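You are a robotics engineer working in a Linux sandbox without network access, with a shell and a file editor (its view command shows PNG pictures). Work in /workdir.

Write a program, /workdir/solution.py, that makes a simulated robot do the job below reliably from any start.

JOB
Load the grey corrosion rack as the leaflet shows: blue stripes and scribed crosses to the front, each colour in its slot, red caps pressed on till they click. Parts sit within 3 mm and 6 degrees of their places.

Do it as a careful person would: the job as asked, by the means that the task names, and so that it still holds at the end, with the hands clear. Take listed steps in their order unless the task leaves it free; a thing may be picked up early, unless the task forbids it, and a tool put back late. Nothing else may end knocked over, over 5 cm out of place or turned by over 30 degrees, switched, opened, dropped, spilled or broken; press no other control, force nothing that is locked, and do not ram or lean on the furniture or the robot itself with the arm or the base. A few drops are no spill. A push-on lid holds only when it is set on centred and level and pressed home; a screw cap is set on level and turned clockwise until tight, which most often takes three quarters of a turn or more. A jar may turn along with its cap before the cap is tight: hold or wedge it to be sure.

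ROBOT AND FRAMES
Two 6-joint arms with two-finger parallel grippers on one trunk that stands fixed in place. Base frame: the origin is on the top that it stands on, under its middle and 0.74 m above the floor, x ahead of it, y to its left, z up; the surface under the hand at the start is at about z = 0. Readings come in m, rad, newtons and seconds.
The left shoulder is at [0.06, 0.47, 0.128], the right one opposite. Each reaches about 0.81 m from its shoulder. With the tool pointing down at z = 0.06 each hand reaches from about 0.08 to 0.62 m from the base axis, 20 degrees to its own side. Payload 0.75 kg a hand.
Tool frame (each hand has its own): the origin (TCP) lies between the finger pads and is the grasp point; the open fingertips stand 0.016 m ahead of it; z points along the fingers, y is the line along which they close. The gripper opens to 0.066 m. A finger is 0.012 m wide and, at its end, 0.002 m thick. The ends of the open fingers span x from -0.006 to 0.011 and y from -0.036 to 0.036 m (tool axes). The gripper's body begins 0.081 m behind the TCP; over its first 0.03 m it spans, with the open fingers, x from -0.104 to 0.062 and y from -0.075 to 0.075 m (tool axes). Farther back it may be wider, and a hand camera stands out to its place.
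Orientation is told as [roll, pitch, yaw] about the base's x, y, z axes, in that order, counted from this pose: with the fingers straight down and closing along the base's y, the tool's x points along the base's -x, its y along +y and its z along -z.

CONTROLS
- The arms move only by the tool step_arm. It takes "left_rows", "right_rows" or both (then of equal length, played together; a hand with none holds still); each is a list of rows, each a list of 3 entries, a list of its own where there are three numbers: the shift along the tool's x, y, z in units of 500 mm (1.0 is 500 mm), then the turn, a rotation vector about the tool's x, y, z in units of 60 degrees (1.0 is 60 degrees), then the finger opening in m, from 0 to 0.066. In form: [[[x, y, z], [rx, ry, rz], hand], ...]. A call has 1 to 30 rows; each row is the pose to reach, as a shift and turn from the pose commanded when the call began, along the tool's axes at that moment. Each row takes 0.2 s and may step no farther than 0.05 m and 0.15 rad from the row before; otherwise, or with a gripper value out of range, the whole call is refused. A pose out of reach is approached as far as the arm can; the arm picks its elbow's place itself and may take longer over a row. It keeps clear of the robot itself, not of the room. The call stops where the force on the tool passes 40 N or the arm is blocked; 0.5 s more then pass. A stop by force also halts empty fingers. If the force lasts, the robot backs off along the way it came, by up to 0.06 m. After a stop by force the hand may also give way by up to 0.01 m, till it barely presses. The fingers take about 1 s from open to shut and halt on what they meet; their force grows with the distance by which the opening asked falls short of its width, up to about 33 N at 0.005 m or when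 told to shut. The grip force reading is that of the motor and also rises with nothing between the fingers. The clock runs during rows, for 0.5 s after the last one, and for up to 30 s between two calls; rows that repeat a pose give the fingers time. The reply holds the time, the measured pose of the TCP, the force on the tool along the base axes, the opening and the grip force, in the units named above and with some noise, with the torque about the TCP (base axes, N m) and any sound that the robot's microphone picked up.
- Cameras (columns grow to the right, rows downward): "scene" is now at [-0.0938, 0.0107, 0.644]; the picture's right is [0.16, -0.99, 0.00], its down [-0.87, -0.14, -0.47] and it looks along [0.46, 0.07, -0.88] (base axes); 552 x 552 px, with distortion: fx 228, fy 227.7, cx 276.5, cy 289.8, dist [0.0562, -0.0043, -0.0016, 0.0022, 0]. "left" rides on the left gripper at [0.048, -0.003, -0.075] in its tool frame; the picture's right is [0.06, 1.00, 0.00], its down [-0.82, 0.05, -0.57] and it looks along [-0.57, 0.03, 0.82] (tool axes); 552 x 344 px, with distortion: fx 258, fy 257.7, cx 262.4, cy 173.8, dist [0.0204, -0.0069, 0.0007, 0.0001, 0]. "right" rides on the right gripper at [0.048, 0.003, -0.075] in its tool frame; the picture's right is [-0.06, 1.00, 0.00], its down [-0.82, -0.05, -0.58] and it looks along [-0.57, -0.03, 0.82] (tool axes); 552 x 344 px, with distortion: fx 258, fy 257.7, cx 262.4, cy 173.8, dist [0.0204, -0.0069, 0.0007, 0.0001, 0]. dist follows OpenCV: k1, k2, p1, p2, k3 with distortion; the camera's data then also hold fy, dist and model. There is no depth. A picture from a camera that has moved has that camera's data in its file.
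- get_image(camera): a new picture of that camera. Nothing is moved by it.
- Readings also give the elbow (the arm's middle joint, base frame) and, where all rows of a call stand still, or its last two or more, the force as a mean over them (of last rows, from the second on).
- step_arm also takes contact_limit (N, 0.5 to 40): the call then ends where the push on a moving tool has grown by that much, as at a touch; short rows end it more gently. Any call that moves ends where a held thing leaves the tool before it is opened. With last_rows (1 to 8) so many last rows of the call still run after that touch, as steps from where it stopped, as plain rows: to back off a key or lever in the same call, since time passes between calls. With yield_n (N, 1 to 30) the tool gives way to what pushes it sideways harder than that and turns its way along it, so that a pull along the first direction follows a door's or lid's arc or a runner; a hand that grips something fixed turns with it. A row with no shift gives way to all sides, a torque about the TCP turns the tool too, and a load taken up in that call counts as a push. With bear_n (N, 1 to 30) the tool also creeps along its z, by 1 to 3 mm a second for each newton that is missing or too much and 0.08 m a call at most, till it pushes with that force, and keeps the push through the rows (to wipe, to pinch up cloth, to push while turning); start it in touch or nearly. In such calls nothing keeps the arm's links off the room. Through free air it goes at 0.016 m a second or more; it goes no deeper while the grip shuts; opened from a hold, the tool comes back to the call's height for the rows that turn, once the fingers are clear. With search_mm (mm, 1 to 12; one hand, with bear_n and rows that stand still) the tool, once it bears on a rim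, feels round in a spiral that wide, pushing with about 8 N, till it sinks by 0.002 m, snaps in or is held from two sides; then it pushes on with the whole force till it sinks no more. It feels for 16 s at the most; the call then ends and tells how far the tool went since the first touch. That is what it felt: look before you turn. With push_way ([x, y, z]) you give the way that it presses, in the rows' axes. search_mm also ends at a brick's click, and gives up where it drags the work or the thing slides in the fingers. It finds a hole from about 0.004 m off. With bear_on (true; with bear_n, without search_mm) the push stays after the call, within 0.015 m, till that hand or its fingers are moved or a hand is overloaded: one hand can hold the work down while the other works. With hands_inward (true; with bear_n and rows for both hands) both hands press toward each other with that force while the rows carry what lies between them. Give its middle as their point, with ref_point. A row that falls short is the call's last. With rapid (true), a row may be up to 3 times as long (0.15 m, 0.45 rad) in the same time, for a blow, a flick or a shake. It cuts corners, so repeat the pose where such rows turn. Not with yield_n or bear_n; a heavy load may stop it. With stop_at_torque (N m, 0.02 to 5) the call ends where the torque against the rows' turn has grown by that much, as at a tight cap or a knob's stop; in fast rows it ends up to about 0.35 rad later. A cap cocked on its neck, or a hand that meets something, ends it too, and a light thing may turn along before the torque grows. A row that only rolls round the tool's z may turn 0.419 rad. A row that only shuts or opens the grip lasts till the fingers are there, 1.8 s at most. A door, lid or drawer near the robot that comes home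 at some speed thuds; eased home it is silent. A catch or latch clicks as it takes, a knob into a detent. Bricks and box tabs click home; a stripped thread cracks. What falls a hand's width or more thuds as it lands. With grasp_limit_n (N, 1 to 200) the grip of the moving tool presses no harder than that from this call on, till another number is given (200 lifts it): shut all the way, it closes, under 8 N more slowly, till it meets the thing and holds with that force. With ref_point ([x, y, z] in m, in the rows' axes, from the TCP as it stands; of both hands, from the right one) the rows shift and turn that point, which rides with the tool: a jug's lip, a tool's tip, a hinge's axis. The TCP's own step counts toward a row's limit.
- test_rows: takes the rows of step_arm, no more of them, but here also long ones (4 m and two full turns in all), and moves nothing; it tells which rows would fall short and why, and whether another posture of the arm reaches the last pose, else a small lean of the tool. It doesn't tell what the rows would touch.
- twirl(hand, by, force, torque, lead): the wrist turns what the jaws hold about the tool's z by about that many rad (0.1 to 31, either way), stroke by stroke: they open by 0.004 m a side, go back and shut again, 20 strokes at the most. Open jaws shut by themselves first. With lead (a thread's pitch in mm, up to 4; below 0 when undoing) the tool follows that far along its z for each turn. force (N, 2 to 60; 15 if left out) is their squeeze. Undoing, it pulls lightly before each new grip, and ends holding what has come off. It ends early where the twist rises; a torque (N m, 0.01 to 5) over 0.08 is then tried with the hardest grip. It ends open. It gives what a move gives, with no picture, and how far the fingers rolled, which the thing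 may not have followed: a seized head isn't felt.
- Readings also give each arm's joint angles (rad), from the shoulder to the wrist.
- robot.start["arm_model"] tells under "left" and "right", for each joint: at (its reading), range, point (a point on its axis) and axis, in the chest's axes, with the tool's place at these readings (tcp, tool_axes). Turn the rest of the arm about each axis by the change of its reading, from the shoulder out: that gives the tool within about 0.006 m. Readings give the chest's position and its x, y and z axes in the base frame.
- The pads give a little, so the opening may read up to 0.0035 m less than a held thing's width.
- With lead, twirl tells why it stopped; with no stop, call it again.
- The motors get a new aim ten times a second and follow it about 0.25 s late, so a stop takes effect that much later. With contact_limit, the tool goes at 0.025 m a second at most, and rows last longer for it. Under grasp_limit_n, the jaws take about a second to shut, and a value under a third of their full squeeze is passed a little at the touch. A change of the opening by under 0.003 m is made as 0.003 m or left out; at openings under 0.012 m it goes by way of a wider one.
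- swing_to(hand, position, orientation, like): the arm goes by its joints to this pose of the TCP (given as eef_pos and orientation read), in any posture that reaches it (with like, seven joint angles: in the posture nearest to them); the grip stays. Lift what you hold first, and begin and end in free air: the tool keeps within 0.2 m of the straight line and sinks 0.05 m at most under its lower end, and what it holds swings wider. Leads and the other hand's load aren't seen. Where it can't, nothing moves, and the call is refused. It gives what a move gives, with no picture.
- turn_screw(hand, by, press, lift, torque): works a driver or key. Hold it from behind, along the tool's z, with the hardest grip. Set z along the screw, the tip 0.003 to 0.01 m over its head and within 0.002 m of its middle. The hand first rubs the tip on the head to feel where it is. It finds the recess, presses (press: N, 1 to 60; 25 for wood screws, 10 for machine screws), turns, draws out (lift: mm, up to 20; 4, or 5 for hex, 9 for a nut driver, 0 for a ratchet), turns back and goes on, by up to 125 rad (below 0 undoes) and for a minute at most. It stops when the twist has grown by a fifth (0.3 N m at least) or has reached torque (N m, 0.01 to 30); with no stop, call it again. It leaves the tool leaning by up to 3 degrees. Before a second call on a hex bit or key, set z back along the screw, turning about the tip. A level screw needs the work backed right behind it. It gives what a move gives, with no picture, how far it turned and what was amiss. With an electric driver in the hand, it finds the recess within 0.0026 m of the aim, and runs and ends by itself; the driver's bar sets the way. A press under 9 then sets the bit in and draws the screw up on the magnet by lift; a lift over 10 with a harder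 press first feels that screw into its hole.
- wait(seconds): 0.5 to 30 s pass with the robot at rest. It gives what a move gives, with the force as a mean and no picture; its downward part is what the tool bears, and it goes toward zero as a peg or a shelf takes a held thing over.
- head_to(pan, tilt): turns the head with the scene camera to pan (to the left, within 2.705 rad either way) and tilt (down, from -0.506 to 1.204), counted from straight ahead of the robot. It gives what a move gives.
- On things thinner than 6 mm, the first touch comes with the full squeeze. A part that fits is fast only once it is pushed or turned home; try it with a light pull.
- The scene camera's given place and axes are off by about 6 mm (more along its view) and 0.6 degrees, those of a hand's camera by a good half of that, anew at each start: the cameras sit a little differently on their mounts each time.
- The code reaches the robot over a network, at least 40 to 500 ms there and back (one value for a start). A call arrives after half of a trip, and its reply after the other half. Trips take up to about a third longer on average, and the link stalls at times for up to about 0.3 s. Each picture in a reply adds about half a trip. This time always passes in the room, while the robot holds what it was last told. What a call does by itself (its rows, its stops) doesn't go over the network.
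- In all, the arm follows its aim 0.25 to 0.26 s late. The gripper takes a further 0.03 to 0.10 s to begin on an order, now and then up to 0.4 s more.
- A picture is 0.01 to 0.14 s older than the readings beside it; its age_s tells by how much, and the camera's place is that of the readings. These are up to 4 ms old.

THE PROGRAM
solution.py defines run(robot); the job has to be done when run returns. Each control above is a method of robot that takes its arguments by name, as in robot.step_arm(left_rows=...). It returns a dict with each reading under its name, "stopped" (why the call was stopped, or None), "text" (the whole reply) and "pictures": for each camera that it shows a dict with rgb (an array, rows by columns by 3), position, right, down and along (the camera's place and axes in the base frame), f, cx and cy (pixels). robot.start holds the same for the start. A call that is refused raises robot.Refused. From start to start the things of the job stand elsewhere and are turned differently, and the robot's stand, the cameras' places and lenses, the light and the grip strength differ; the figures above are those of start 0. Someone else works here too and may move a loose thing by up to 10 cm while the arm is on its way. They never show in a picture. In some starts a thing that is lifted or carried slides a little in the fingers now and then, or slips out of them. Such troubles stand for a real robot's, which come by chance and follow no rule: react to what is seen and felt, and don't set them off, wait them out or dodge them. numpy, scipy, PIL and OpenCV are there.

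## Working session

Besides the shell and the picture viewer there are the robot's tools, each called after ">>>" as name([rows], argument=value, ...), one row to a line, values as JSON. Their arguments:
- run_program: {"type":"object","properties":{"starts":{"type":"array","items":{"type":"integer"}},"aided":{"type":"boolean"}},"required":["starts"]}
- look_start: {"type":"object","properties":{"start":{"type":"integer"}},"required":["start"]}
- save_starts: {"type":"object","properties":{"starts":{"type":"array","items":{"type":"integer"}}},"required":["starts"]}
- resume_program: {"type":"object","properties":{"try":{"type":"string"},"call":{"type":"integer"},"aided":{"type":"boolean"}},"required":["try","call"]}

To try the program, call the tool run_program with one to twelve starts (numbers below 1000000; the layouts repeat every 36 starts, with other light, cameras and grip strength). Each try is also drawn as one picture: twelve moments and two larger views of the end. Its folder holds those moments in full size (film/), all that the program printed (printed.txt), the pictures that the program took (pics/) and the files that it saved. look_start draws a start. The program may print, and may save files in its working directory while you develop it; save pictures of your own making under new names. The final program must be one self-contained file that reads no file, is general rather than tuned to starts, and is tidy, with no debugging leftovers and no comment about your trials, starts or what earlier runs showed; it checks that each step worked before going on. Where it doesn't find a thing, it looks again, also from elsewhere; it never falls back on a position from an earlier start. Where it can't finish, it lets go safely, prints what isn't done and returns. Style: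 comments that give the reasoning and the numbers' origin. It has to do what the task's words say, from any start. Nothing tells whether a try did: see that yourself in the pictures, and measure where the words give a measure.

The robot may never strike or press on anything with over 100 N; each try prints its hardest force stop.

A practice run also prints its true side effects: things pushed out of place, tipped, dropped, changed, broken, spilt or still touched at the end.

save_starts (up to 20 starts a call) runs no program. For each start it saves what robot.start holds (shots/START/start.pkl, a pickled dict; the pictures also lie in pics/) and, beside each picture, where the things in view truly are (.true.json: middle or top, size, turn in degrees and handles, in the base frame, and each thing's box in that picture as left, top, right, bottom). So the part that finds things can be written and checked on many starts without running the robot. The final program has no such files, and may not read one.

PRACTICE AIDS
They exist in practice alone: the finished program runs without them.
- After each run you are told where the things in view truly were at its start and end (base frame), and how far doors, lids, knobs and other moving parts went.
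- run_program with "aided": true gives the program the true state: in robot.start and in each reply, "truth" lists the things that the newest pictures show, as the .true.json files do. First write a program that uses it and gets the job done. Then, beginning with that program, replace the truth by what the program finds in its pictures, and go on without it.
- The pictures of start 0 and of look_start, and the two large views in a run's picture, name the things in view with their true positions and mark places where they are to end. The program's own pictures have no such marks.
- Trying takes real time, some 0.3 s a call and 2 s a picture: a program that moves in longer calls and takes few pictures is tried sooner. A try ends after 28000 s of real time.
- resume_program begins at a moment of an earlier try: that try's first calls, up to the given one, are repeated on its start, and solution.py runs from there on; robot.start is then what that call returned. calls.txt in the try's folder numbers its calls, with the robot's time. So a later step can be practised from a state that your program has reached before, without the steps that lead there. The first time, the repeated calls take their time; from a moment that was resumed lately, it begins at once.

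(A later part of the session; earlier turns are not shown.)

View /workdir/v/a.png

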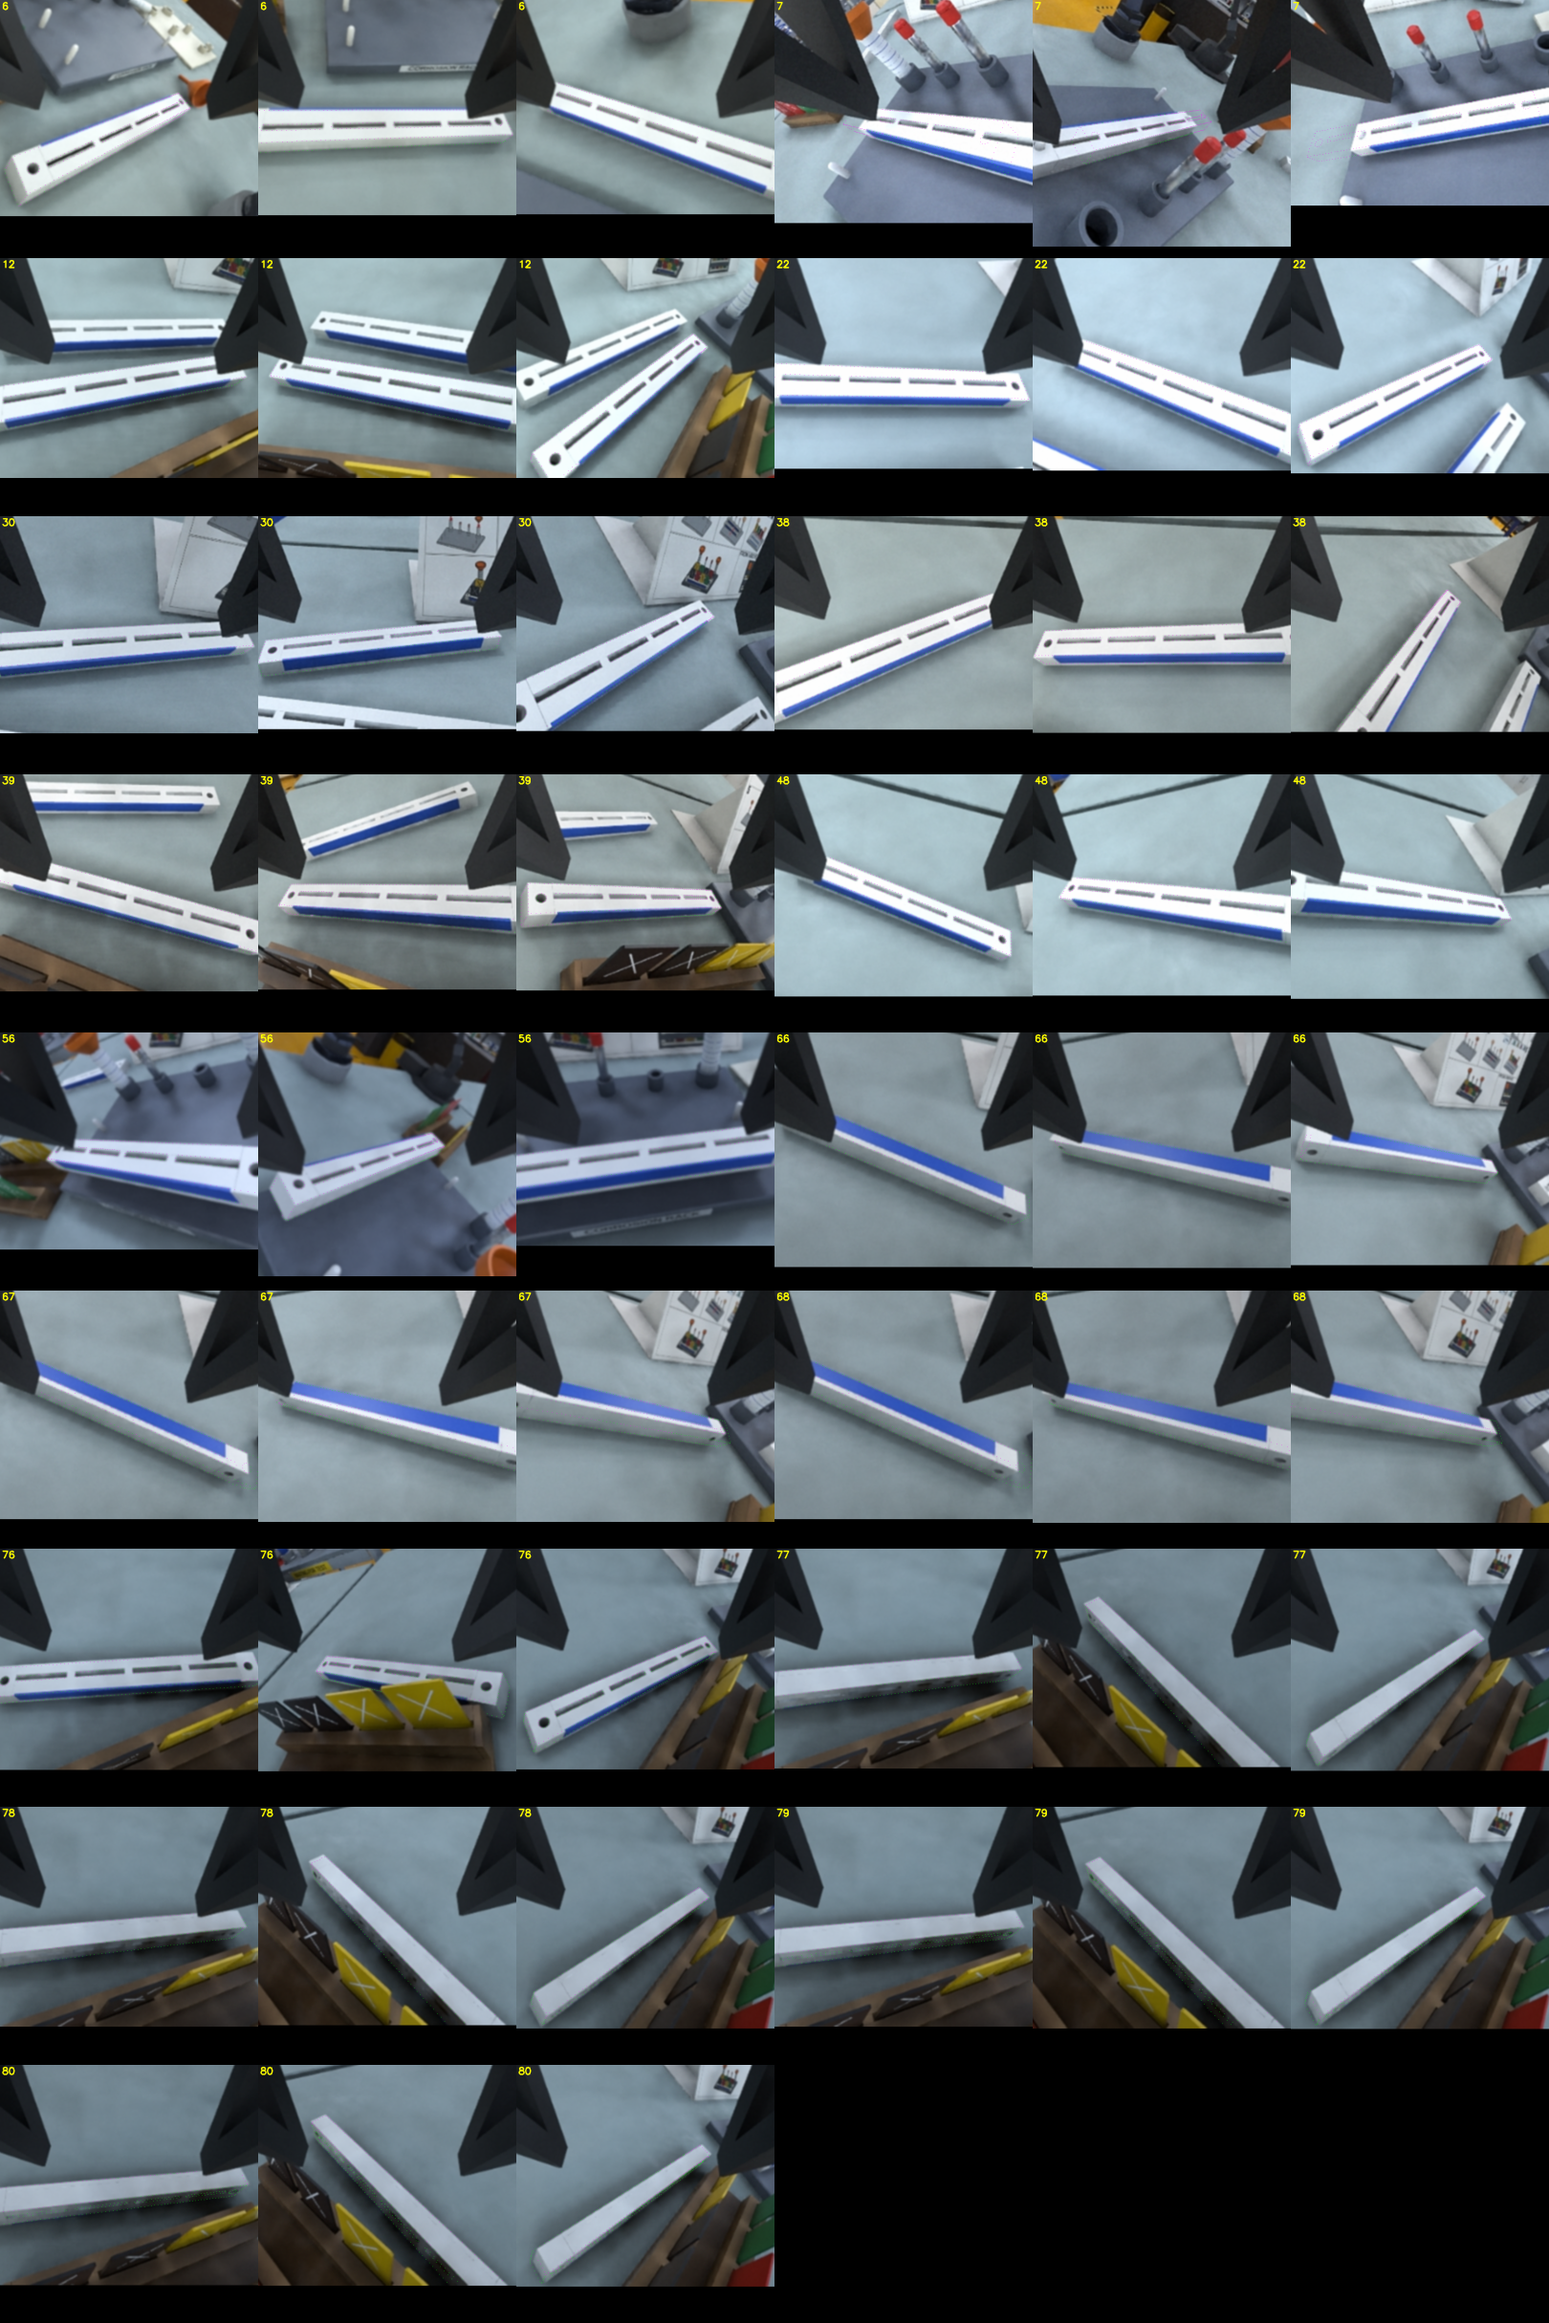

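```bash
cd /workdir && cat src/p6_plan.py
```

```text
from p5_find import *


# ----------------------------------------------------------------------------------------------
# Planning: grasps, postures and ways that keep clear of everything
# ----------------------------------------------------------------------------------------------

# Least room kept round the fingers and round the rest of the arm in slow, straight moves, and
# round everything on the way between places. The arm follows a straight line to about 1.5 mm.
FINGER_ROOM, BODY_ROOM, TRAVEL_ROOM = 1.5 * MM, 4 * MM, 18 * MM
APPROACH = 0.06         # the open hand comes and goes this far along its own axis

CEILING = 0.36          # high enough to carry anything over the loaded rack
CAMERA = np.array([0.048, 0, -0.0745])
SIGHT = np.array([-np.sin(20 * DEG), 0, np.cos(20 * DEG)])     # the fingers hide least this way

SHOVE_GAP = 0.014       # the fingertips come down this far beside a thing that they are to push

# A comfortable plan costs 0 to 4. One that is not easy is compared with going by way of another
# seat, an awkward one also with setting the part down in between; the second move is a detour.
EASY, AWKWARD, HARDEST, DETOUR = 5.0, 10.0, 18.0, 3.0

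# A way to hold a kind: its width there, the squeeze (N), the points of it that may lie between the
# pads (y, z), how far beyond the TCP, the room on each side of it for the open fingers, the hand's
# slant against its axis, the headings of that slant and the hand's spins (degrees), a cost, and
# the pose of the part for which all this is told. Earlier choices are preferred.
Grip = namedtuple("Grip", "width force points depths plays slants headings spins cost rest",
                  defaults=[range(0, 91, 15), [0], [0, 180], 0.0, STANDING])
GRIPS = {
    ROD: [Grip(12, 25, [(0, 64), (0, 52)], [4, 12], [9, 4]),
          Grip(12, 25, [(0, 75), (0, 34), (0, 14)], [12], [9, 3], [90, 75], cost=4)],      # by an end
    CAP: [Grip(15, 16, [(0, 11), (0, 6)], [7, 10, 13], [7, 3.5]),
          Grip(20, 12, [(0, 10)], [11, 13], [6, 3], [90], spins=[90, -90], cost=4)],       # by its ends
    TUBE: [Grip(24, 20, [(0, 80), (0, 60)], [4, 8], [9, 4]),
           Grip(24, 20, [(0, 92), (0, 40), (0, 15)], [10], [9, 3], [90, 75], cost=4)],     # by an end
    FUNNEL: [Grip(54, 12, [(0, 67)], [2, 9], [6], range(0, 76, 15)),
             Grip(8, 15, [(0, 23)], [9, 12], [8, 4], [75, 90, 105], cost=4)],              # by its spout
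    BAR: [Grip(31, 33, [(0, 13), (30, 13), (-30, 13)], [6, 10, 13], [9, 4], [0, 10, 20, 30, 40, 48], [90, -90]),
          *(Grip(22, 33, [(0, 21), (30, 21), (-30, 21)], [8, 11], [7, 4], [0, 20, 40], [90, -90], rest=rolled(roll))
            for roll in (90, -90))],                                                       # fallen on its side
    PANEL: [Grip(2, 33, [(0, 62), (12, 62), (-12, 62)], [4, 10], [13, 7], range(0, 51, 10), [90, -90]),
            Grip(50, 25, [(0, 62), (0, 52)], [12, 17], [7, 4], [90, 75, 60], [0, 180], cost=5)],   # by its edges
}

# Masses (kg), from how far the arm sinks under them; the other parts are too light to matter.
MASS = {ROD: 0.03, TUBE: 0.02, BAR: 0.17, PANEL: 0.02}

# How far a part can slide down between the pads and still be held: from the fingertips to its top.
SLIDE = {ROD: 0.044, TUBE: 0.034, CAP: 0.022, FUNNEL: 0.022, BAR: 0.022, PANEL: 0.026}

Grasp = namedtuple("Grasp", "cost local opening grip")      # local: the thing in the tool frame
Station = namedtuple("Station", "cost q place")             # where the fingers close or open
Plan = namedtuple("Plan", "cost arm thing grasp pick seat put")


class Room:
    """The things as obstacles, as they stand at this moment. Their heights are not in doubt."""

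    def __init__(self, things, floor=0.0):
        self.things, self.floor = things, floor
        self.backs = [inv(thing.T) for thing in things]
        corners = [apply(thing.T, thing.shape.corners) for thing in things]
        self.low = np.array([c.min(0) - thing.doubt for c, thing in zip(corners, things)])
        self.high = np.array([c.max(0) + thing.doubt * (1 - UP) for c, thing in zip(corners, things)])

    def gap(self, points, most):
        """The least distance of the points from anything, if under `most`."""
        least = min(most, points[:, 2].min() - self.floor)
        low, high = self.low - most, self.high + most
        for k in np.flatnonzero(((low < points.max(0)) & (high > points.min(0))).all(1)):
            near, thing = points[((points > low[k]) & (points < high[k])).all(1)], self.things[k]
            if len(near):
                raised = near + UP * min(thing.doubt, 2 * MM)
                beside = thing.shape.distance(apply(self.backs[k], raised)) - thing.doubt
                least = min(least, np.maximum(beside, near[:, 2] - self.high[k, 2]).min())
        return least

    def spare(self, arm, q, opening, most, held=None):
        """How much more than the least room the arm has at q; below 0 if too little."""
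        parts = arm_parts(arm, q, opening)[:4]
        if held:
            parts.append((held.kind, parts[2][1] @ held.local))
        for (kind, T), room in zip(parts, (FINGER_ROOM, FINGER_ROOM, BODY_ROOM, BODY_ROOM, 0)):
            most = self.gap(apply(T, kind.skin), most + room) - room
            if most < 0:
                break
        return most

    def free(self, arm, q):
        """Is there room to travel, also for a held thing that has slid down unnoticed?"""
        if arm.held:
            slid = apply(arm.true_pose(q) @ arm.held.local, arm.held.kind.skin) - UP * SLIDE[arm.held.kind]
            if self.gap(slid, 2 * MM) < 1 * MM:
                return False
        return self.spare(arm, q, arm.gap, TRAVEL_ROOM, arm.held) > TRAVEL_ROOM - 1e-6

    def allows(self, arm, a, b):
        """Is the straight way in joint space free? It is tried about every 4 cm."""
        count = int(np.abs(b - a) @ (0.6, 0.6, 0.45, 0.2, 0.25, 0.15) / 0.04) + 3
        return all(self.free(arm, q) for q in np.linspace(a, b, count)[1:-1])

    def hidden(self, points, eye):
        return np.any([thing.shape.hides(apply(back, points), apply(back, eye))
                       for thing, back in zip(self.things, self.backs)], 0)


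def strain(q):
    """Cost of a posture: a stretched or folded elbow and a straight wrist make fine moves hard."""
    if q[2] < 0.55 or abs(q[4]) < 0.2:
        return np.inf
    over = np.array([(1.0 - q[2]) / 0.3, (q[2] - 2.6) / 0.15, (0.45 - abs(q[4])) / 0.15,
                     (q[4] - 2.0) / 0.15]).clip(0)
    return over @ over + 0.15 * q[3] ** 2 + 0.05 * q[5] ** 2 + 1.0 * (q[4] < 0)


def step_up(arm, q, drift=(0, 0, 0)):
    """The posture one rung above q, drawn in where the arm would be stretched, or None."""
    T = shifted(arm.true_pose(q), UP * 0.025 + drift)
    wrist = apply(T, (0, 0, -WRIST_TO_TCP)) - shoulder(arm.hand)
    beyond = np.hypot(*wrist[:2]) - np.sqrt(max(0.592 ** 2 - wrist[2] ** 2, 0))
    T = shifted(T, -np.clip(beyond, 0, 0.03) * unit(wrist * (1, 1, 0)))
    return next((n for n in arm.solutions(T, 0.03) if np.abs(n - q).max() < 0.5 and abs(n[4]) > 0.12), None)


def ladder(arm, q, room=None):
    """Postures that lead up from q, edging away from what is in the way. They may start in a
    tight place, but do not make it tighter."""
    spare = lambda n: room.spare(arm, n, arm.gap, TRAVEL_ROOM, arm.held) if room else TRAVEL_ROOM
    rungs, spares = [q], [spare(q)]
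    while arm.true_pose(rungs[-1])[2, 3] < CEILING:
        options = []
        for drift in [np.zeros(3)] + [rot_z(a * DEG)[:, 0] * 0.02 for a in range(0, 360, 45)]:
            n = step_up(arm, rungs[-1], drift)
            if n is not None:
                options.append((min(spare(n), spare((n + rungs[-1]) / 2) + 4 * MM) - 0.1 * np.linalg.norm(drift), n))
                if not drift.any() and options[0][0] >= min(TRAVEL_ROOM - 1e-6, spares[-1] - 0.5 * MM):
                    break
        if not options or max(o[0] for o in options) < min(spares[0], 2 * MM) - 3 * MM:
            break
        rungs.append(max(options, key=lambda option: option[0])[1])
        spares.append(spare(rungs[-1]))
    return rungs


def crossing(arm, start, goal, room):
    """Postures that lead up from the start, across as low as is free, and down to the goal. An
    empty hand crosses above the loose parts if it can, in case one of them has been moved."""
    ladders = [ladder(arm, q, room) for q in (start, goal)]
    above = copy(room)
    for above.floor in [room.floor] if arm.held else [max(room.floor, 0.07), room.floor]:
        ends = [[rungs[:k + 1] for k, q in enumerate(rungs) if above.free(arm, q)] for rungs in ladders]
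        for up, down in sorted(product(*ends), key=lambda pair: len(pair[0]) + len(pair[1])):
            if above.allows(arm, up[-1], down[-1]):
                return up[1:] + down[::-1]
    return None


def escapes(arm, room):
    """Short straight moves that give a hand in a tight place more room, as postures."""
    now = room.spare(arm, arm.q, arm.gap, TRAVEL_ROOM, arm.held)
    for way in (-arm.T[:3, 2], unit(UP - arm.T[:3, 2]), UP, unit(shoulder(arm.hand) + UP * 0.3 - arm.T[:3, 3])):
        path = [arm.q]
        for distance in (0.01, 0.02, 0.035, 0.05, 0.07):
            path += [q for q in arm.solutions(shifted(arm.T, way * distance), 0.03)
                     if np.abs(q - path[-1]).max() < 0.5][:1]
        spare = [room.spare(arm, q, arm.gap, TRAVEL_ROOM, arm.held) for q in path[1:]]
        if len(spare) == 5 and min(spare) > min(now, 0) - 1 * MM and spare[-1] > now:
            yield path[1:]


def route(arm, goal, room):
    """A free way to the goal; if need be, the hand turns at a place high before its shoulder."""
    corners = crossing(arm, arm.q, goal, room)
    for turn in (0.4, -0.2, 0.9):
        if corners is None:
            way = -turn * SIDE[arm.hand]
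            via = arm.solutions(tool_pose(apply(at(*shoulder(arm.hand), way), (0.3, 0, 0.22)), way, 0.6))[0]
            first = crossing(arm, arm.q, np.r_[via[:5], arm.q[5]], room)
            second = first and crossing(arm, np.r_[via[:5], goal[5]], goal, room)
            if second and room.allows(arm, first[-1], np.r_[via[:5], goal[5]]):
                corners = first + [np.r_[via[:5], goal[5]]] + second
    return corners


def blind(points):
    """Which points (tool frame) are outside the hand camera's picture or behind the open fingers."""
    x, y, z = (points - CAMERA).T
    down, aside = np.arctan2(-x, z), np.arctan2(np.abs(y), np.hypot(x, z))
    return (down < 3 * DEG) | (aside > 42 * DEG) | (down > 22 * DEG) & (aside > 15 * DEG)


def viewpoints(arm, point, distances, tilts, spins=(0,)):
    """Postures from which the hand's camera looks at the point, each with the camera's place."""
    ahead = heading(point - shoulder(arm.hand))
    for distance, tilt, turn, spin in product(distances, tilts, range(-180, 180, 30), spins):
        R = tool_pose(point, ahead + turn * DEG, tilt * DEG, spin * DEG)[:3, :3]
        eye = point - distance * R @ SIGHT
        for q in arm.solutions(pose(R, eye - R @ CAMERA)):
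            if strain(q) < 2 and q[4] > 0 and abs(q[3]) < 1.6:
                yield q, eye


def grasps(thing):
    """All ways to hold the thing, with a cost for slant and for the later choices."""
    found = []
    for grip in GRIPS[thing.kind]:
        numbered = map(enumerate, (grip.points, grip.depths, grip.plays))
        for ((a, (y, z)), (b, depth), (c, play)), slant, spin in product(product(*numbered), grip.slants, grip.spins):
            cost = grip.cost + ((slant - grip.slants[0]) / 40) ** 2 + 0.4 * (spin * slant > 0)
            for way in grip.headings[:1 + (slant > 0)]:
                tool = tool_pose((0, y * MM, z * MM), way * DEG, slant * DEG, spin * DEG)
                local = at(PAD_MIDDLE_X, 0, depth * MM) @ inv(tool) @ grip.rest
                if thing.shape.distance(apply(inv(local), HAND.skin)).min() > BODY_ROOM:
                    found.append(Grasp(cost + 1.5 * (a > 0) + 0.4 * b + c, local, (grip.width + 2 * play) * MM, grip))
    return sorted(found, key=lambda grasp: grasp.cost)


def turns(kind, base, place):
    """The place, with a round thing turned in all ways that leave the fingers closing level."""
    if not kind.turned:
        return [place]
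    upright = abs((base @ place.local)[2, 2]) > 0.9
    return [place._replace(local=place.local @ at(yaw=a * DEG)) for a in range(0, 360, 15 if upright else 180)]


def way_out(T, depth):
    """The direction in which a thing at T comes free."""
    return T[:3, 2] if depth else UP


def stations(arm, grasp, base, places):
    found, back = [], inv(grasp.local)
    for place in places:
        tool = base @ place.local @ back
        if tool[2, 2] < 0.1:
            found += [Station(strain(q) + place.cost, q, place) for q in arm.solutions(tool)]
    return sorted((s for s in found if s.cost < np.inf), key=lambda s: s.cost)


def tightness(arm, grasp, seat, station, room):
    """Cost for the lack of room at a station and on the straight ways into and out of it."""
    T = seat.pose(station.place.local)
    tool, spare = T @ inv(grasp.local), 8 * MM
    out = way_out(T, station.place.depth) * (station.place.depth + SLIDE[seat.kind])
    for step, shares in ((-APPROACH * tool[:3, 2], (0, 0.15, 0.35, 0.65, 1)), (out, (0.3, 0.65, 1))):
        q = station.q
        for share in shares:
            found = [n for n in arm.solutions(shifted(tool, share * step), 0.05)
                     if np.abs(n - q).max() < 0.6 and n[2] > 0.45 and abs(n[4]) > 0.15]
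            if not found:
                return np.inf
            q = found[0]
            spare = room.spare(arm, q, grasp.opening, spare)
            if spare < 0:
                return np.inf
    return 2.5 * (1 - spare / (8 * MM)) ** 2


def shoves(arms, thing, obstacles):
    """Ways to push a loose thing to where a hand can take it: arm, posture beside it, and step."""
    others = [t for t in obstacles if t is not thing]
    room, skin = Room(others), apply(thing.T, thing.kind.skin) + UP * 5 * MM
    for length, way in product((0.03, 0.06, 0.09), [rot_z(a * DEG)[:, 0] for a in range(0, 360, 30)]):
        if min(room.gap(skin + way * s, 2 * MM) for s in np.linspace(0.005, length, 8)) < min(room.gap(skin, 2 * MM), 1.9 * MM):
            continue
        behind = thing.middle - way * np.arange(0, 0.2, MM)[:, None]
        tip = behind[np.argmax(thing.shape.distance(apply(inv(thing.T), behind)) > SHOVE_GAP)]
        tip[2], step, options = skin[:, 2].min() + 2 * MM, way * (length + SHOVE_GAP), []
        for arm, tilt in product(arms, range(0, 50, 8)):
            tool = tool_pose(tip, heading(tip - shoulder(arm.hand)), tilt * DEG) @ at(-PAD_MIDDLE_X, 0, -FINGERTIP_Z)
            path = [tool @ at(z=-APPROACH), tool, shifted(tool, step / 2), shifted(tool, step)]
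            path = [q for T in path for q in arm.solutions(T)[:1] if strain(q) < np.inf]
            if len(path) == 4 and min(room.spare(arm, q, 0.0, MM) for q in path) > 0:
                options.append((strain(path[1]) + (tilt / 20) ** 2, arm, path[1], step))
        if options and Moves(arms, Thing(thing.kind, shifted(thing.T, way * length)), others).can_take(EASY):
            yield min(options, key=lambda option: option[0])


class Moves:
    """Plans for moving one thing. What is found out for a grasp at one seat serves for all plans."""

    def __init__(self, arms, thing, obstacles):
        self.thing, self.room = thing, Room([t for t in obstacles if t is not thing])
        self.here = Seat(thing.kind, thing, STANDING, thing.seat.home.depth / MM if thing.seat else 0)
        self.choices = list(product(grasps(thing), arms))
        self.in_hand = [(arm.grasp._replace(cost=0.0, local=thing.local), arm) for arm in arms if arm.held is thing]
        self.reached, self.best = {}, {}

    def reach(self, grasp, arm, seat, taking):
        """The postures for taking the thing from the seat or putting it there, room apart."""
        key = id(grasp), arm, seat, taking
        if key not in self.reached:
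            base = seat.pose(STANDING)
            places = [p for place in ([seat.home] if taking else seat.entries) for p in turns(seat.kind, base, place)]
            self.reached[key] = stations(arm, grasp, base, places)
        return self.reached[key]

    def station(self, grasp, arm, seat, taking):
        """The cheapest of these postures with the room counted in, or None."""
        key = id(grasp), arm, seat, taking
        if key not in self.best:
            best = Station(HARDEST, None, None)
            for station in self.reach(grasp, arm, seat, taking):
                if station.cost < best.cost:
                    cost = station.cost + tightness(arm, grasp, seat, station, self.room)
                    best = station._replace(cost=cost) if cost < best.cost else best
            self.best[key] = best if best.place else None
        return self.best[key]

    def can_take(self, limit=np.inf):
        found = (self.station(*choice, self.here, True) for choice in self.choices)
        return bool(self.in_hand) or any(station and station.cost < limit for station in found)

    def plan(self, seat, limit, source=None):
        """The cheapest way under `limit` to bring the thing to the seat, or None. It is taken from
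        the seat `source` if that is given, else from where it is, which may be in a hand."""
        held, best = self.in_hand and not source, None
        ends = [(seat, False)] if held else [(seat, False), (source, True)] if source else [(self.here, True), (seat, False)]
        for grasp, arm in self.in_hand if held else self.choices:
            cost = grasp.cost + sum(4.0 if s is seat else 1.5 for a, local, s in self.thing.failures
                                    if a is arm and np.allclose(local, grasp.local, atol=0.05))
            if cost >= limit or not all(self.reach(grasp, arm, *end) for end in ends):
                continue
            if cost + sum(self.reach(grasp, arm, *end)[0].cost for end in ends) < limit and all(
                    self.station(grasp, arm, *end) for end in ends):
                chosen = {end[1]: self.station(grasp, arm, *end) for end in ends}
                cost += sum(station.cost for station in chosen.values())
                if cost < limit:
                    best, limit = Plan(cost, arm, self.thing, grasp, chosen.get(True), seat, chosen[False]), cost
        return best
```

```bash
cd /workdir && cat src/p8_job.py
```

```text
from p7_bench import *


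# ----------------------------------------------------------------------------------------------
# Handling one part
# ----------------------------------------------------------------------------------------------

def feet(thing):
    """The points of a held thing that have to meet their place, in the tool frame."""
    half = {BAR: PEG_Y, PANEL: 25}.get(thing.kind, 0) * MM
    return apply(thing.local, [(0, half, 0), (0, -half, 0)])


def clasped(thing, tool, gap):
    """Does the thing touch the fingers' inner faces at this opening, without sticking in them?"""
    faces = np.array([(x, side * inner, z) for side in (1, -1) for z in range(-20, 17, 2)
                      for low, high, inner in [[np.interp(z, FINGER[::-1, 0], c) for c in FINGER[::-1, 1:4].T]]
                      for x in np.linspace(low, high, 6)]) * MM
    faces[:, 1] += np.repeat((1, -1), len(faces) // 2) * (gap + 0.7 * MM) / 2
    least = thing.shape.distance(apply(inv(thing.T) @ tool, faces)).reshape(2, -1).min(1)
    return abs(least.mean()) < 1.3 * MM


class Fitter(Bench):

    # ---- taking ------------------------------------------------------------------------------

    def pick(self, plan):
        arm, thing, grasp, station = plan.arm, plan.thing, plan.grasp, plan.pick
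        tool = lambda: thing.T @ station.place.local @ inv(grasp.local)
        back, planned = at(z=-APPROACH), tool()
        arm.fingers(grasp.opening)
        self.travel(arm, arm.solve(tool() @ back, station.q))
        view = self.view(arm)
        self.update(view)
        if not self.look_again(view, thing):
            self.lose(thing)
            raise Trouble(f"the {thing} is not where it was")
        if exceeds(difference(planned, tool()), 6, 15):
            raise Trouble(f"the {thing} lies otherwise than it seemed")
        arm.line(tool() @ at(z=-0.03), step=0.02, rest=False)
        if not arm.settle(tool(), [(0, 0, 0.008)], 1.0 * MM, 1.8 * MM):
            arm.line(arm.T @ back)
            self.lose(thing)
            raise Trouble(f"the fingers met something on their way to the {thing}")
        if thing.kind is PANEL and not thing.seat:
            # A panel that lies flat is only 2 mm high, so the fingertips have to rest on the top.
            arm.line(shifted(tool(), -UP * 6 * MM), 2 * MM)
        arm.fingers(0.0, grasp_limit_n=grasp.grip.force)
        if not arm.grips(grasp.grip.width * MM):
            found = arm.gap
            arm.fingers(grasp.opening)
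            arm.line(arm.T @ back)
            self.lose(thing)
            raise Trouble(f"the fingers closed to {found / MM:.0f} mm on the {thing}")
        # The pads centre the thing between them and turn it flat against them.
        local = inv(arm.T) @ thing.T @ station.place.local
        off = difference(STANDING, local @ inv(grasp.local)) * (1, 0, 1, 0, 1, 0)
        out = way_out(thing.T, station.place.depth) * (station.place.depth + SLIDE[thing.kind])
        thing.put(arm.T @ nudged(STANDING, off) @ grasp.local, arm)
        arm.held, arm.grasp, arm.load = thing, grasp, MASS.get(thing.kind, 0.0)
        arm.tied, arm.stops = STANDING, 0
        arm.line(shifted(arm.T, out), step=0.008, rest=False)

    def look_again(self, view, thing):
        """Measure a thing just before it is taken."""
        if thing.kind is PANEL and thing.seat:
            # The panel is seen edge on from here, so what holds it tells more.
            held = self.confirm([view], self.stand if thing.carrier is self.stand else self.rack, 12 * MM)
            return self.in_seat([view], thing) > FOUND - 0.2 * bool(held)
        if thing.kind is CAP and not thing.seat:
            recognise(view, thing, self.things, view.project(thing.middle)[0], 10 * MM)
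        if not self.confirm([view], thing, 10 * MM):
            return False
        fit([view], [thing], self.things, at(*thing.middle), spread((3, 3, 0.7), (0.3, 0.3, 5)), (2, 1.5))
        return True

    def show(self, arm):
        """A panel that lay on its cross may have been taken by the wrong end, which its back does
        not tell. So its front is held up to the other hand's camera."""
        thing, other, side = arm.held, self.other(arm), SIDE[arm.hand]
        self.park(other)
        room, centred = self.room(arm), at(*-thing.shape.middle) @ inv(thing.local)
        found = [q for yaw, spin in product((40, 70, 100), range(0, 360, 45)) for q in arm.solutions(
            at(0.36, 0.1 * side, 0.25, side * yaw * DEG) @ pose(rot_x(spin * DEG)) @ centred) if room.free(arm, q)]
        self.travel(arm, min(found, key=strain, default=arm.q))
        self.face(other, apply(thing.T, thing.shape.corners), (0.22, 0.28), 25, [heading(thing.T[:3, 0])])
        views, held = self.views([other]), thing.T
        if self.confirm(views, thing, 15 * MM):
            seen = thing.T
            orient(views, thing, self.things)
            thing.T = held @ inv(seen) @ thing.T
        if not np.allclose(thing.T, held):
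            raise Trouble(f"the {thing} was taken by the wrong end")

    def in_seat(self, views, thing):
        """Measure how a seated thing stands, within the play that its seat leaves it."""
        shift, turn = {BAR: (0.4, 0.15), PANEL: (1.0, (0.7, 2, 0.7))}.get(thing.kind, (0.4, (1, 1, 0.01)))
        home = thing.T
        return fit(views, [thing], self.things, home @ at(z=thing.seat.home.depth / 2), spread(shift, turn), expected=home)[0]

    # ---- putting -----------------------------------------------------------------------------

    def tie(self, views, base):
        """Correct the cameras on this thing, or on what carries it; returns the first one's change."""
        own = views[0].T
        while base and base.carrier:
            base = base.carrier
        if base:
            if not (self.confirm(views, base, 0) or self.confirm(views, base, 0.03)):
                self.lose(base)
                raise Trouble(f"the {base} is not where it was")
            for view in views:
                self.align(view, base, spread(0.7, 0.15))
        return views[0].T @ inv(own)

    def stereo(self, arm, seat):
        """Pictures from the working hand and the watching one."""
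        views = self.views([arm, self.other(arm)])
        return views, self.tie(views, seat.carrier)

    def measure_held(self, arm, seat, way=(), caution=0.07):
        """Find the seat and the held thing anew. The thing may have slid or swung between the pads,
        or been pushed back by one of these steps, but that has to fit better by `caution`.
        Returns whether it has."""
        views, correction = self.stereo(arm, seat)
        carrier = seat.carrier
        if carrier and carrier.kind in (ROD, TUBE) and self.in_seat(views, carrier) < FOUND - 0.2:
            if max(showing(view, carrier, self.things) for view in views) == 1:
                self.verify(carrier, views)
        thing, frame = arm.held, correction @ arm.T
        expected, pads = frame @ inv(arm.tied) @ thing.local, frame @ at(PAD_MIDDLE_X, 0, 8 * MM)
        # The hand's own camera sees much of the thing in front of the fingers.
        views[0].free = np.ones_like(views[0].free)
        views[0].limbs += [Thing(FINGERS[side], frame @ at(y=side * (arm.gap / 2 + 1.5 * MM))) for side in FINGERS]

        def weigh(T):
            thing.T, far = T, exceeds(difference(expected, T), 6, 8)
            share = fit(views, [thing], self.things, frame, spread((3, 0.6, 3), (0.7, 4, 0.7)),
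                        expected=T if far else expected)[0]
            moved = exceeds(difference(expected, thing.T), 4, 5)
            return share - caution * moved - 0.3 * (not clasped(thing, frame, arm.gap)), moved, thing.T

        down, results = frame[2, 1] * frame[:3, 1] - UP, [(FOUND - 0.1, False, expected), weigh(expected)]
        steps = [*np.outer(np.arange(0, SLIDE[thing.kind], 15 * MM), down), *way]
        for swings in ([0], [-25, 25], [-50, 50, -75, 75]):
            for swing, step in product(swings, steps):
                thing.T = pads @ pose(rot_y(swing * DEG)) @ inv(pads) @ shifted(expected, step)
                results += map(weigh, sweep(views, thing, self.things, pads))
            score, moved, thing.T = max(results, key=lambda result: result[0])
            if score > FOUND:
                break

        arm.tied = inv(arm.T) @ frame
        return moved

    def slot_entry(self, arm, T):
        """A slot is only 2 mm longer than a panel. So the panel is canted and dips one corner in,
        well inside the slot's end, then slides till that corner bears on the end; levelled from
        there, the other corner cannot miss. T: the panel's pose with its foot in the slot's mouth.
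        Returns the tool's poses on this way, if there is room for them."""
        room, local, ways = Room(self.obstacles()), arm.held.local, []
        for end in (1, -1):
            corner = at(y=end * 25 * MM)
            poses = [T @ at(0, -end * inward * MM, height * MM) @ corner @ pose(rot_x(-end * 6 * DEG))
                     @ inv(corner) @ inv(local) for inward, height in ((3, 5.5), (3, -3), (-2.5, -5.5))]
            found = [q for tool in poses[1:] for q in arm.solutions(tool, 0.05) if np.abs(q - arm.q).max() < 0.7]
            if len(found) == 2 and strain(found[1]) < np.inf:
                spare = min(room.spare(arm, q, arm.gap, 5 * MM) for q in found)
                ways += [(strain(found[1]) - spare / (2 * MM), poses)] * bool(spare > 0)
        return min(ways, key=lambda way: way[0], default=(0, []))[1]

    def insert(self, arm, seat, place):
        """Lower the held thing into the seat. Whether it went in shows in how far it sank."""
        thing, depth = arm.held, place.depth

        def goal(height, aside=(0, 0, 0)):
            T = seat.pose(place.local)
            return shifted(T, way_out(T, depth) * height + aside) @ inv(thing.local)

        def height():
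            T = seat.pose(place.local)
            return max((apply(arm.T, feet(thing)) - T[:3, 3]) @ way_out(T, depth))

        planned, on_pegs = goal(0), thing.kind is BAR and depth
        tolerance = {FUNNEL: 1.2, CAP: 0.5}.get(thing.kind, 0.7) * MM if depth else 2 * MM
        # Aiming 9 mm into the mouth presses with about 10 N if the thing sits on the rim instead.
        probe = max(depth - 9 * MM, -2 * MM)
        entered = depth - 3.8 * MM if depth else 3 * MM
        back = way_out(seat.pose(place.local), depth)
        pushed = [back * step for step in np.arange(depth, 10 * MM, -18 * MM)]
        asides = [(0, 0), (0, 0), (0, 1), (0, -1), (1, 0), (-1, 0)]
        for attempt, aside in enumerate(np.c_[asides, np.zeros(len(asides))] * 1.3 * MM):
            self.measure_held(arm, seat, caution=0.02 if attempt % 2 else 0.07)
            if exceeds(difference(planned, goal(0)), 8, 7):
                raise Trouble(f"the {thing} has slid in the fingers")
            middle, gap = feet(thing).mean(0), arm.gap
            entry = thing.kind is PANEL and depth and self.slot_entry(arm, goal(depth, aside) @ thing.local)
            above, *dips = entry or [goal(depth + 5.5 * MM, aside)]
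            if arm.settle(above, feet(thing), tolerance, 2.5 * MM):
                for T in dips + [goal(probe, aside)]:
                    arm.line(T, 3 * MM, middle)
            if on_pegs:
                # One end may have gone down alone while the bar swung between the pads.
                self.measure_held(arm, seat)
            if height() < entered and abs(arm.gap - gap) < 1.5 * MM:
                if probe > 0:
                    arm.line(goal(0, aside), 5 * MM, middle)
                # A thing that binds when it is well in slides home as it is let go. One that sat
                # on the rim may have been pushed up between the pads instead of going in.
                if on_pegs or height() < max(3 * MM, 0.25 * depth, depth - 14 * MM) and (
                        not self.measure_held(arm, seat, pushed)
                        or not exceeds(difference(seat.pose(place.local), thing.T), 3.5, 10)):
                    return
            if on_pegs:
                self.unpeg(arm, goal(depth + 10 * MM))
            else:
                arm.line(shifted(arm.T, back * (depth + 10 * MM - min(height(), depth))), 5 * MM)
        raise Trouble(f"the {thing} does not go into its seat")

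    def unpeg(self, arm, level):
        """Lift a bar off its pegs and level it meanwhile. A tilted bar binds on its peg and would
        lift the rack, so one that does not follow is to be let go."""
        for T in (nudged(arm.T, difference(arm.T, level) / 2), level):
            arm.line(T, 4 * MM)
            if arm.T[2, 3] < T[2, 3] - 6.5 * MM:
                arm.stops = CAUGHT
                raise Trouble("the bar binds on a peg")

    def let_go(self, arm, seat, place):
        thing = arm.held
        arm.relax()
        arm.fingers(arm.grasp.opening)
        arm.held, arm.load = None, 0.0
        if place.depth:
            thing.put(seat.pose(place.local if seat in self.sources else None), seat.carrier, seat)
        else:
            thing.put(seat.pose(place.local), seat.carrier)
        thing.doubt = 0.5 * MM if place.depth else 3 * MM
        if thing.kind is BAR and abs(thing.T[2, 0]) > 0.5:
            self.drop(thing)
        arm.line(arm.T @ at(z=-APPROACH), rest=False)

    def watch(self, arm, points, busy, ways):
        """The other hand looks on from the side, which the working hand's camera cannot do."""
        other = self.other(arm)
        if self.face(other, points, (0.25, 0.31), 35, ways, busy, stay=1.5):
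            return True
        self.park(other)
        return False

    def carry_out(self, plan):
        arm, thing, seat, place = plan.arm, plan.thing, plan.seat, plan.put.place
        T = seat.pose(place.local)
        # To be seen: the seat's mouth, and the lower half of the part as it hovers above that.
        mouth = shifted(T, way_out(T, place.depth) * place.depth)
        width, above = thing.shape.corners[:, 1].max(), SLIDE[thing.kind]
        heights = 0.008, above, above + thing.shape.middle[2]
        sights = apply(mouth, list(product((-0.01, 0.01), (-width, width), heights)))
        busy = [q for station in (plan.pick, plan.put) if station for q in ladder(arm, station.q)[::-3]]
        across = heading(arm.true_pose(plan.put.q)[:3, 1])
        ways = [heading(T[:3, 0])] if plan.grasp.grip is GRIPS[PANEL][0] else [across, across + np.pi]
        face_down = bool(plan.pick) and thing.kind is PANEL and thing.T[2, 0] > 0.7
        watching = not face_down and self.watch(arm, sights, busy + [plan.put.q], ways)
        if plan.pick:
            self.pick(plan)
        if face_down:
            self.show(arm)
        if place.depth:
            thing.haunts[seat] = place.local if seat in self.sources else seat.home.local
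        T = seat.pose(place.local)
        hover = shifted(T, way_out(T, place.depth) * (place.depth + above)) @ inv(thing.local)
        self.travel(arm, arm.solve(hover, plan.put.q))
        if not watching:
            self.watch(arm, sights, [plan.put.q], ways)
        arm.clicked = False
        self.insert(arm, seat, place)
        released = thing.T
        self.let_go(arm, seat, place)
        released, thing.clicked = inv(thing.T) @ released, arm.clicked
        if place.depth:
            self.verify(thing, self.stereo(arm, seat)[0], released)

    def sits(self, views, thing, guesses):
        """Measure a thing in its seat, starting from each of these poses relative to its home.
        Returns the share of edges found, and whether it is askew."""
        home, results = thing.T, []
        turn = {BAR: (1, 0.5, 1), PANEL: (3, 4, 2)}.get(thing.kind, (4, 4, 0.01))
        for guess in guesses:
            thing.T = start = home @ guess
            share = fit(views, [thing], self.things, start @ at(z=thing.seat.home.depth), spread(2.5, turn))[0]
            if thing.kind in VIVID and max(coverage(view, thing, self.things) for view in views) < 0.25:
                share = 0.0
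            T, thing.T = thing.T, home
            results.append((share - 0.08 * thing.off_home(T), thing.off_home(T)))
        return max(results)

    def verify(self, thing, views, released=STANDING):
        """See that a thing is home in its seat. In doubt, look again from other sides, and make
        out from all these pictures how it lies."""
        closer, seen = self.close_views(thing), []
        while views[0]:
            share, askew = self.sits(views, thing, [STANDING, released])
            if thing.kind is PANEL:
                askew |= np.nansum([crossed(view, thing, self.things) for view in views]) < 0
            if share > FOUND + 0.05 and not askew:
                return
            views = [next(closer, None)]
            if views[0]:
                self.tie(views, thing.carrier)
                seen += views
        if seen and max(showing(view, thing, self.things) for view in seen) > 0.7:
            seat, thing.last_seen = thing.seat, thing.middle
            thing.haunts[seat] = thing.local
            if self.make_out(seen, thing, thing.middle) < FOUND - 0.1:
                thing.put(NOWHERE)
                self.drop(thing)
            if thing.seat is not seat or thing.askew:
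                raise Trouble(f"the {thing} is not home in its seat")

    # ---- pressing a cap home -----------------------------------------------------------------

    def press(self, cap):
        """Push on the cap with the shut fingertips till it clicks. The hand slants along its own
        arm's plane, since the wrist gives way sideways far more than in that plane."""
        top = lambda: apply(cap.T, (0, 0, 21 * MM))
        options = []
        for arm, tilt in product(self.arms, range(0, 60, 5)):
            R = tool_pose(top(), heading(top() - shoulder(arm.hand)), tilt * DEG)[:3, :3]
            tip = np.array([PAD_MIDDLE_X + min(tilt, 5) * MM, 0, FINGERTIP_Z])
            options += [(strain(q) + (tilt / 20) ** 2, arm, R, tip, q)
                        for q in arm.solutions(pose(R, top() + UP * 0.022 - R @ tip))]
        if not options:
            raise Trouble("no hand reaches the cap")
        _, arm, R, tip, q = min(options, key=lambda option: option[0])
        sights = top() + np.array(list(product((-0.012, 0.012), (-0.012, 0.012), (-0.02, 0))))
        self.watch(arm, sights, ladder(arm, q)[::-3] + [q], heading(R[:, 1]) + np.array([0, np.pi]))
        self.travel(arm, q)
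        self.in_seat(self.stereo(arm, cap.seat)[0], cap.carrier)
        arm.fingers(0.0, grasp_limit_n=200)
        arm.settle(pose(R, top() + UP * 4 * MM - R @ tip), [tip], 1.0 * MM, 2.5 * MM)
        arm.line(pose(R, top() - UP * 2 * MM - R @ tip), 3 * MM, tip)
        # The springs of the joints give the force: their aims lead by torque over stiffness.
        touch, spot, arm.clicked = arm.q, apply(arm.T, tip), False
        J = jacobian(arm.hand, touch)
        J[:3] += np.cross(J[3:].T, R @ tip).T
        rest, drift, last = touch - arm.lag(touch)[0], np.zeros(6), arm.aim
        for force in (10, 16, 22, 26, 29, 32):
            aim = rest + J[:3].T @ (-force * UP) / STIFFNESS - drift
            try:
                arm.send(list(np.linspace(last, aim, 4)[1:]))
            finally:
                cap.clicked = arm.clicked       # the click counts even if the push ends in a stop
            if cap.clicked:
                break
            drift += np.linalg.lstsq(J, np.r_[(apply(arm.T, tip) - spot) * (1, 1, 0), vector_of(arm.T[:3, :3] @ R.T)], rcond=None)[0]
            last = aim
        arm.send(list(np.linspace(arm.aim, rest, 4)[1:]))
        arm.line(shifted(arm.T, UP * 0.022), rest=False)
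        cap.clicked = arm.clicked
        if not cap.clicked:
            raise Trouble("the cap did not click")

    # ---- shoving a part to where it can be taken ---------------------------------------------

    def shove(self, thing, arm, q, step):
        """Lower the shut fingertips beside the thing and sweep them along this step."""
        start = arm.true_pose(q)
        arm.fingers(0.0, grasp_limit_n=200)
        self.travel(arm, arm.solve(start @ at(z=-APPROACH), q))
        arm.line(start @ at(z=-0.02), step=0.02, rest=False)
        arm.settle(start, [(0, 0, FINGERTIP_Z)], 1.5 * MM, 1.5 * MM)
        arm.line(shifted(start, step), 4 * MM)
        arm.line(shifted(arm.T, -6 * MM * unit(step)) @ at(z=-APPROACH), rest=False)
        thing.T, thing.doubt = shifted(thing.T, step - SHOVE_GAP * unit(step)), 1.5 * SCENE_DOUBT
```

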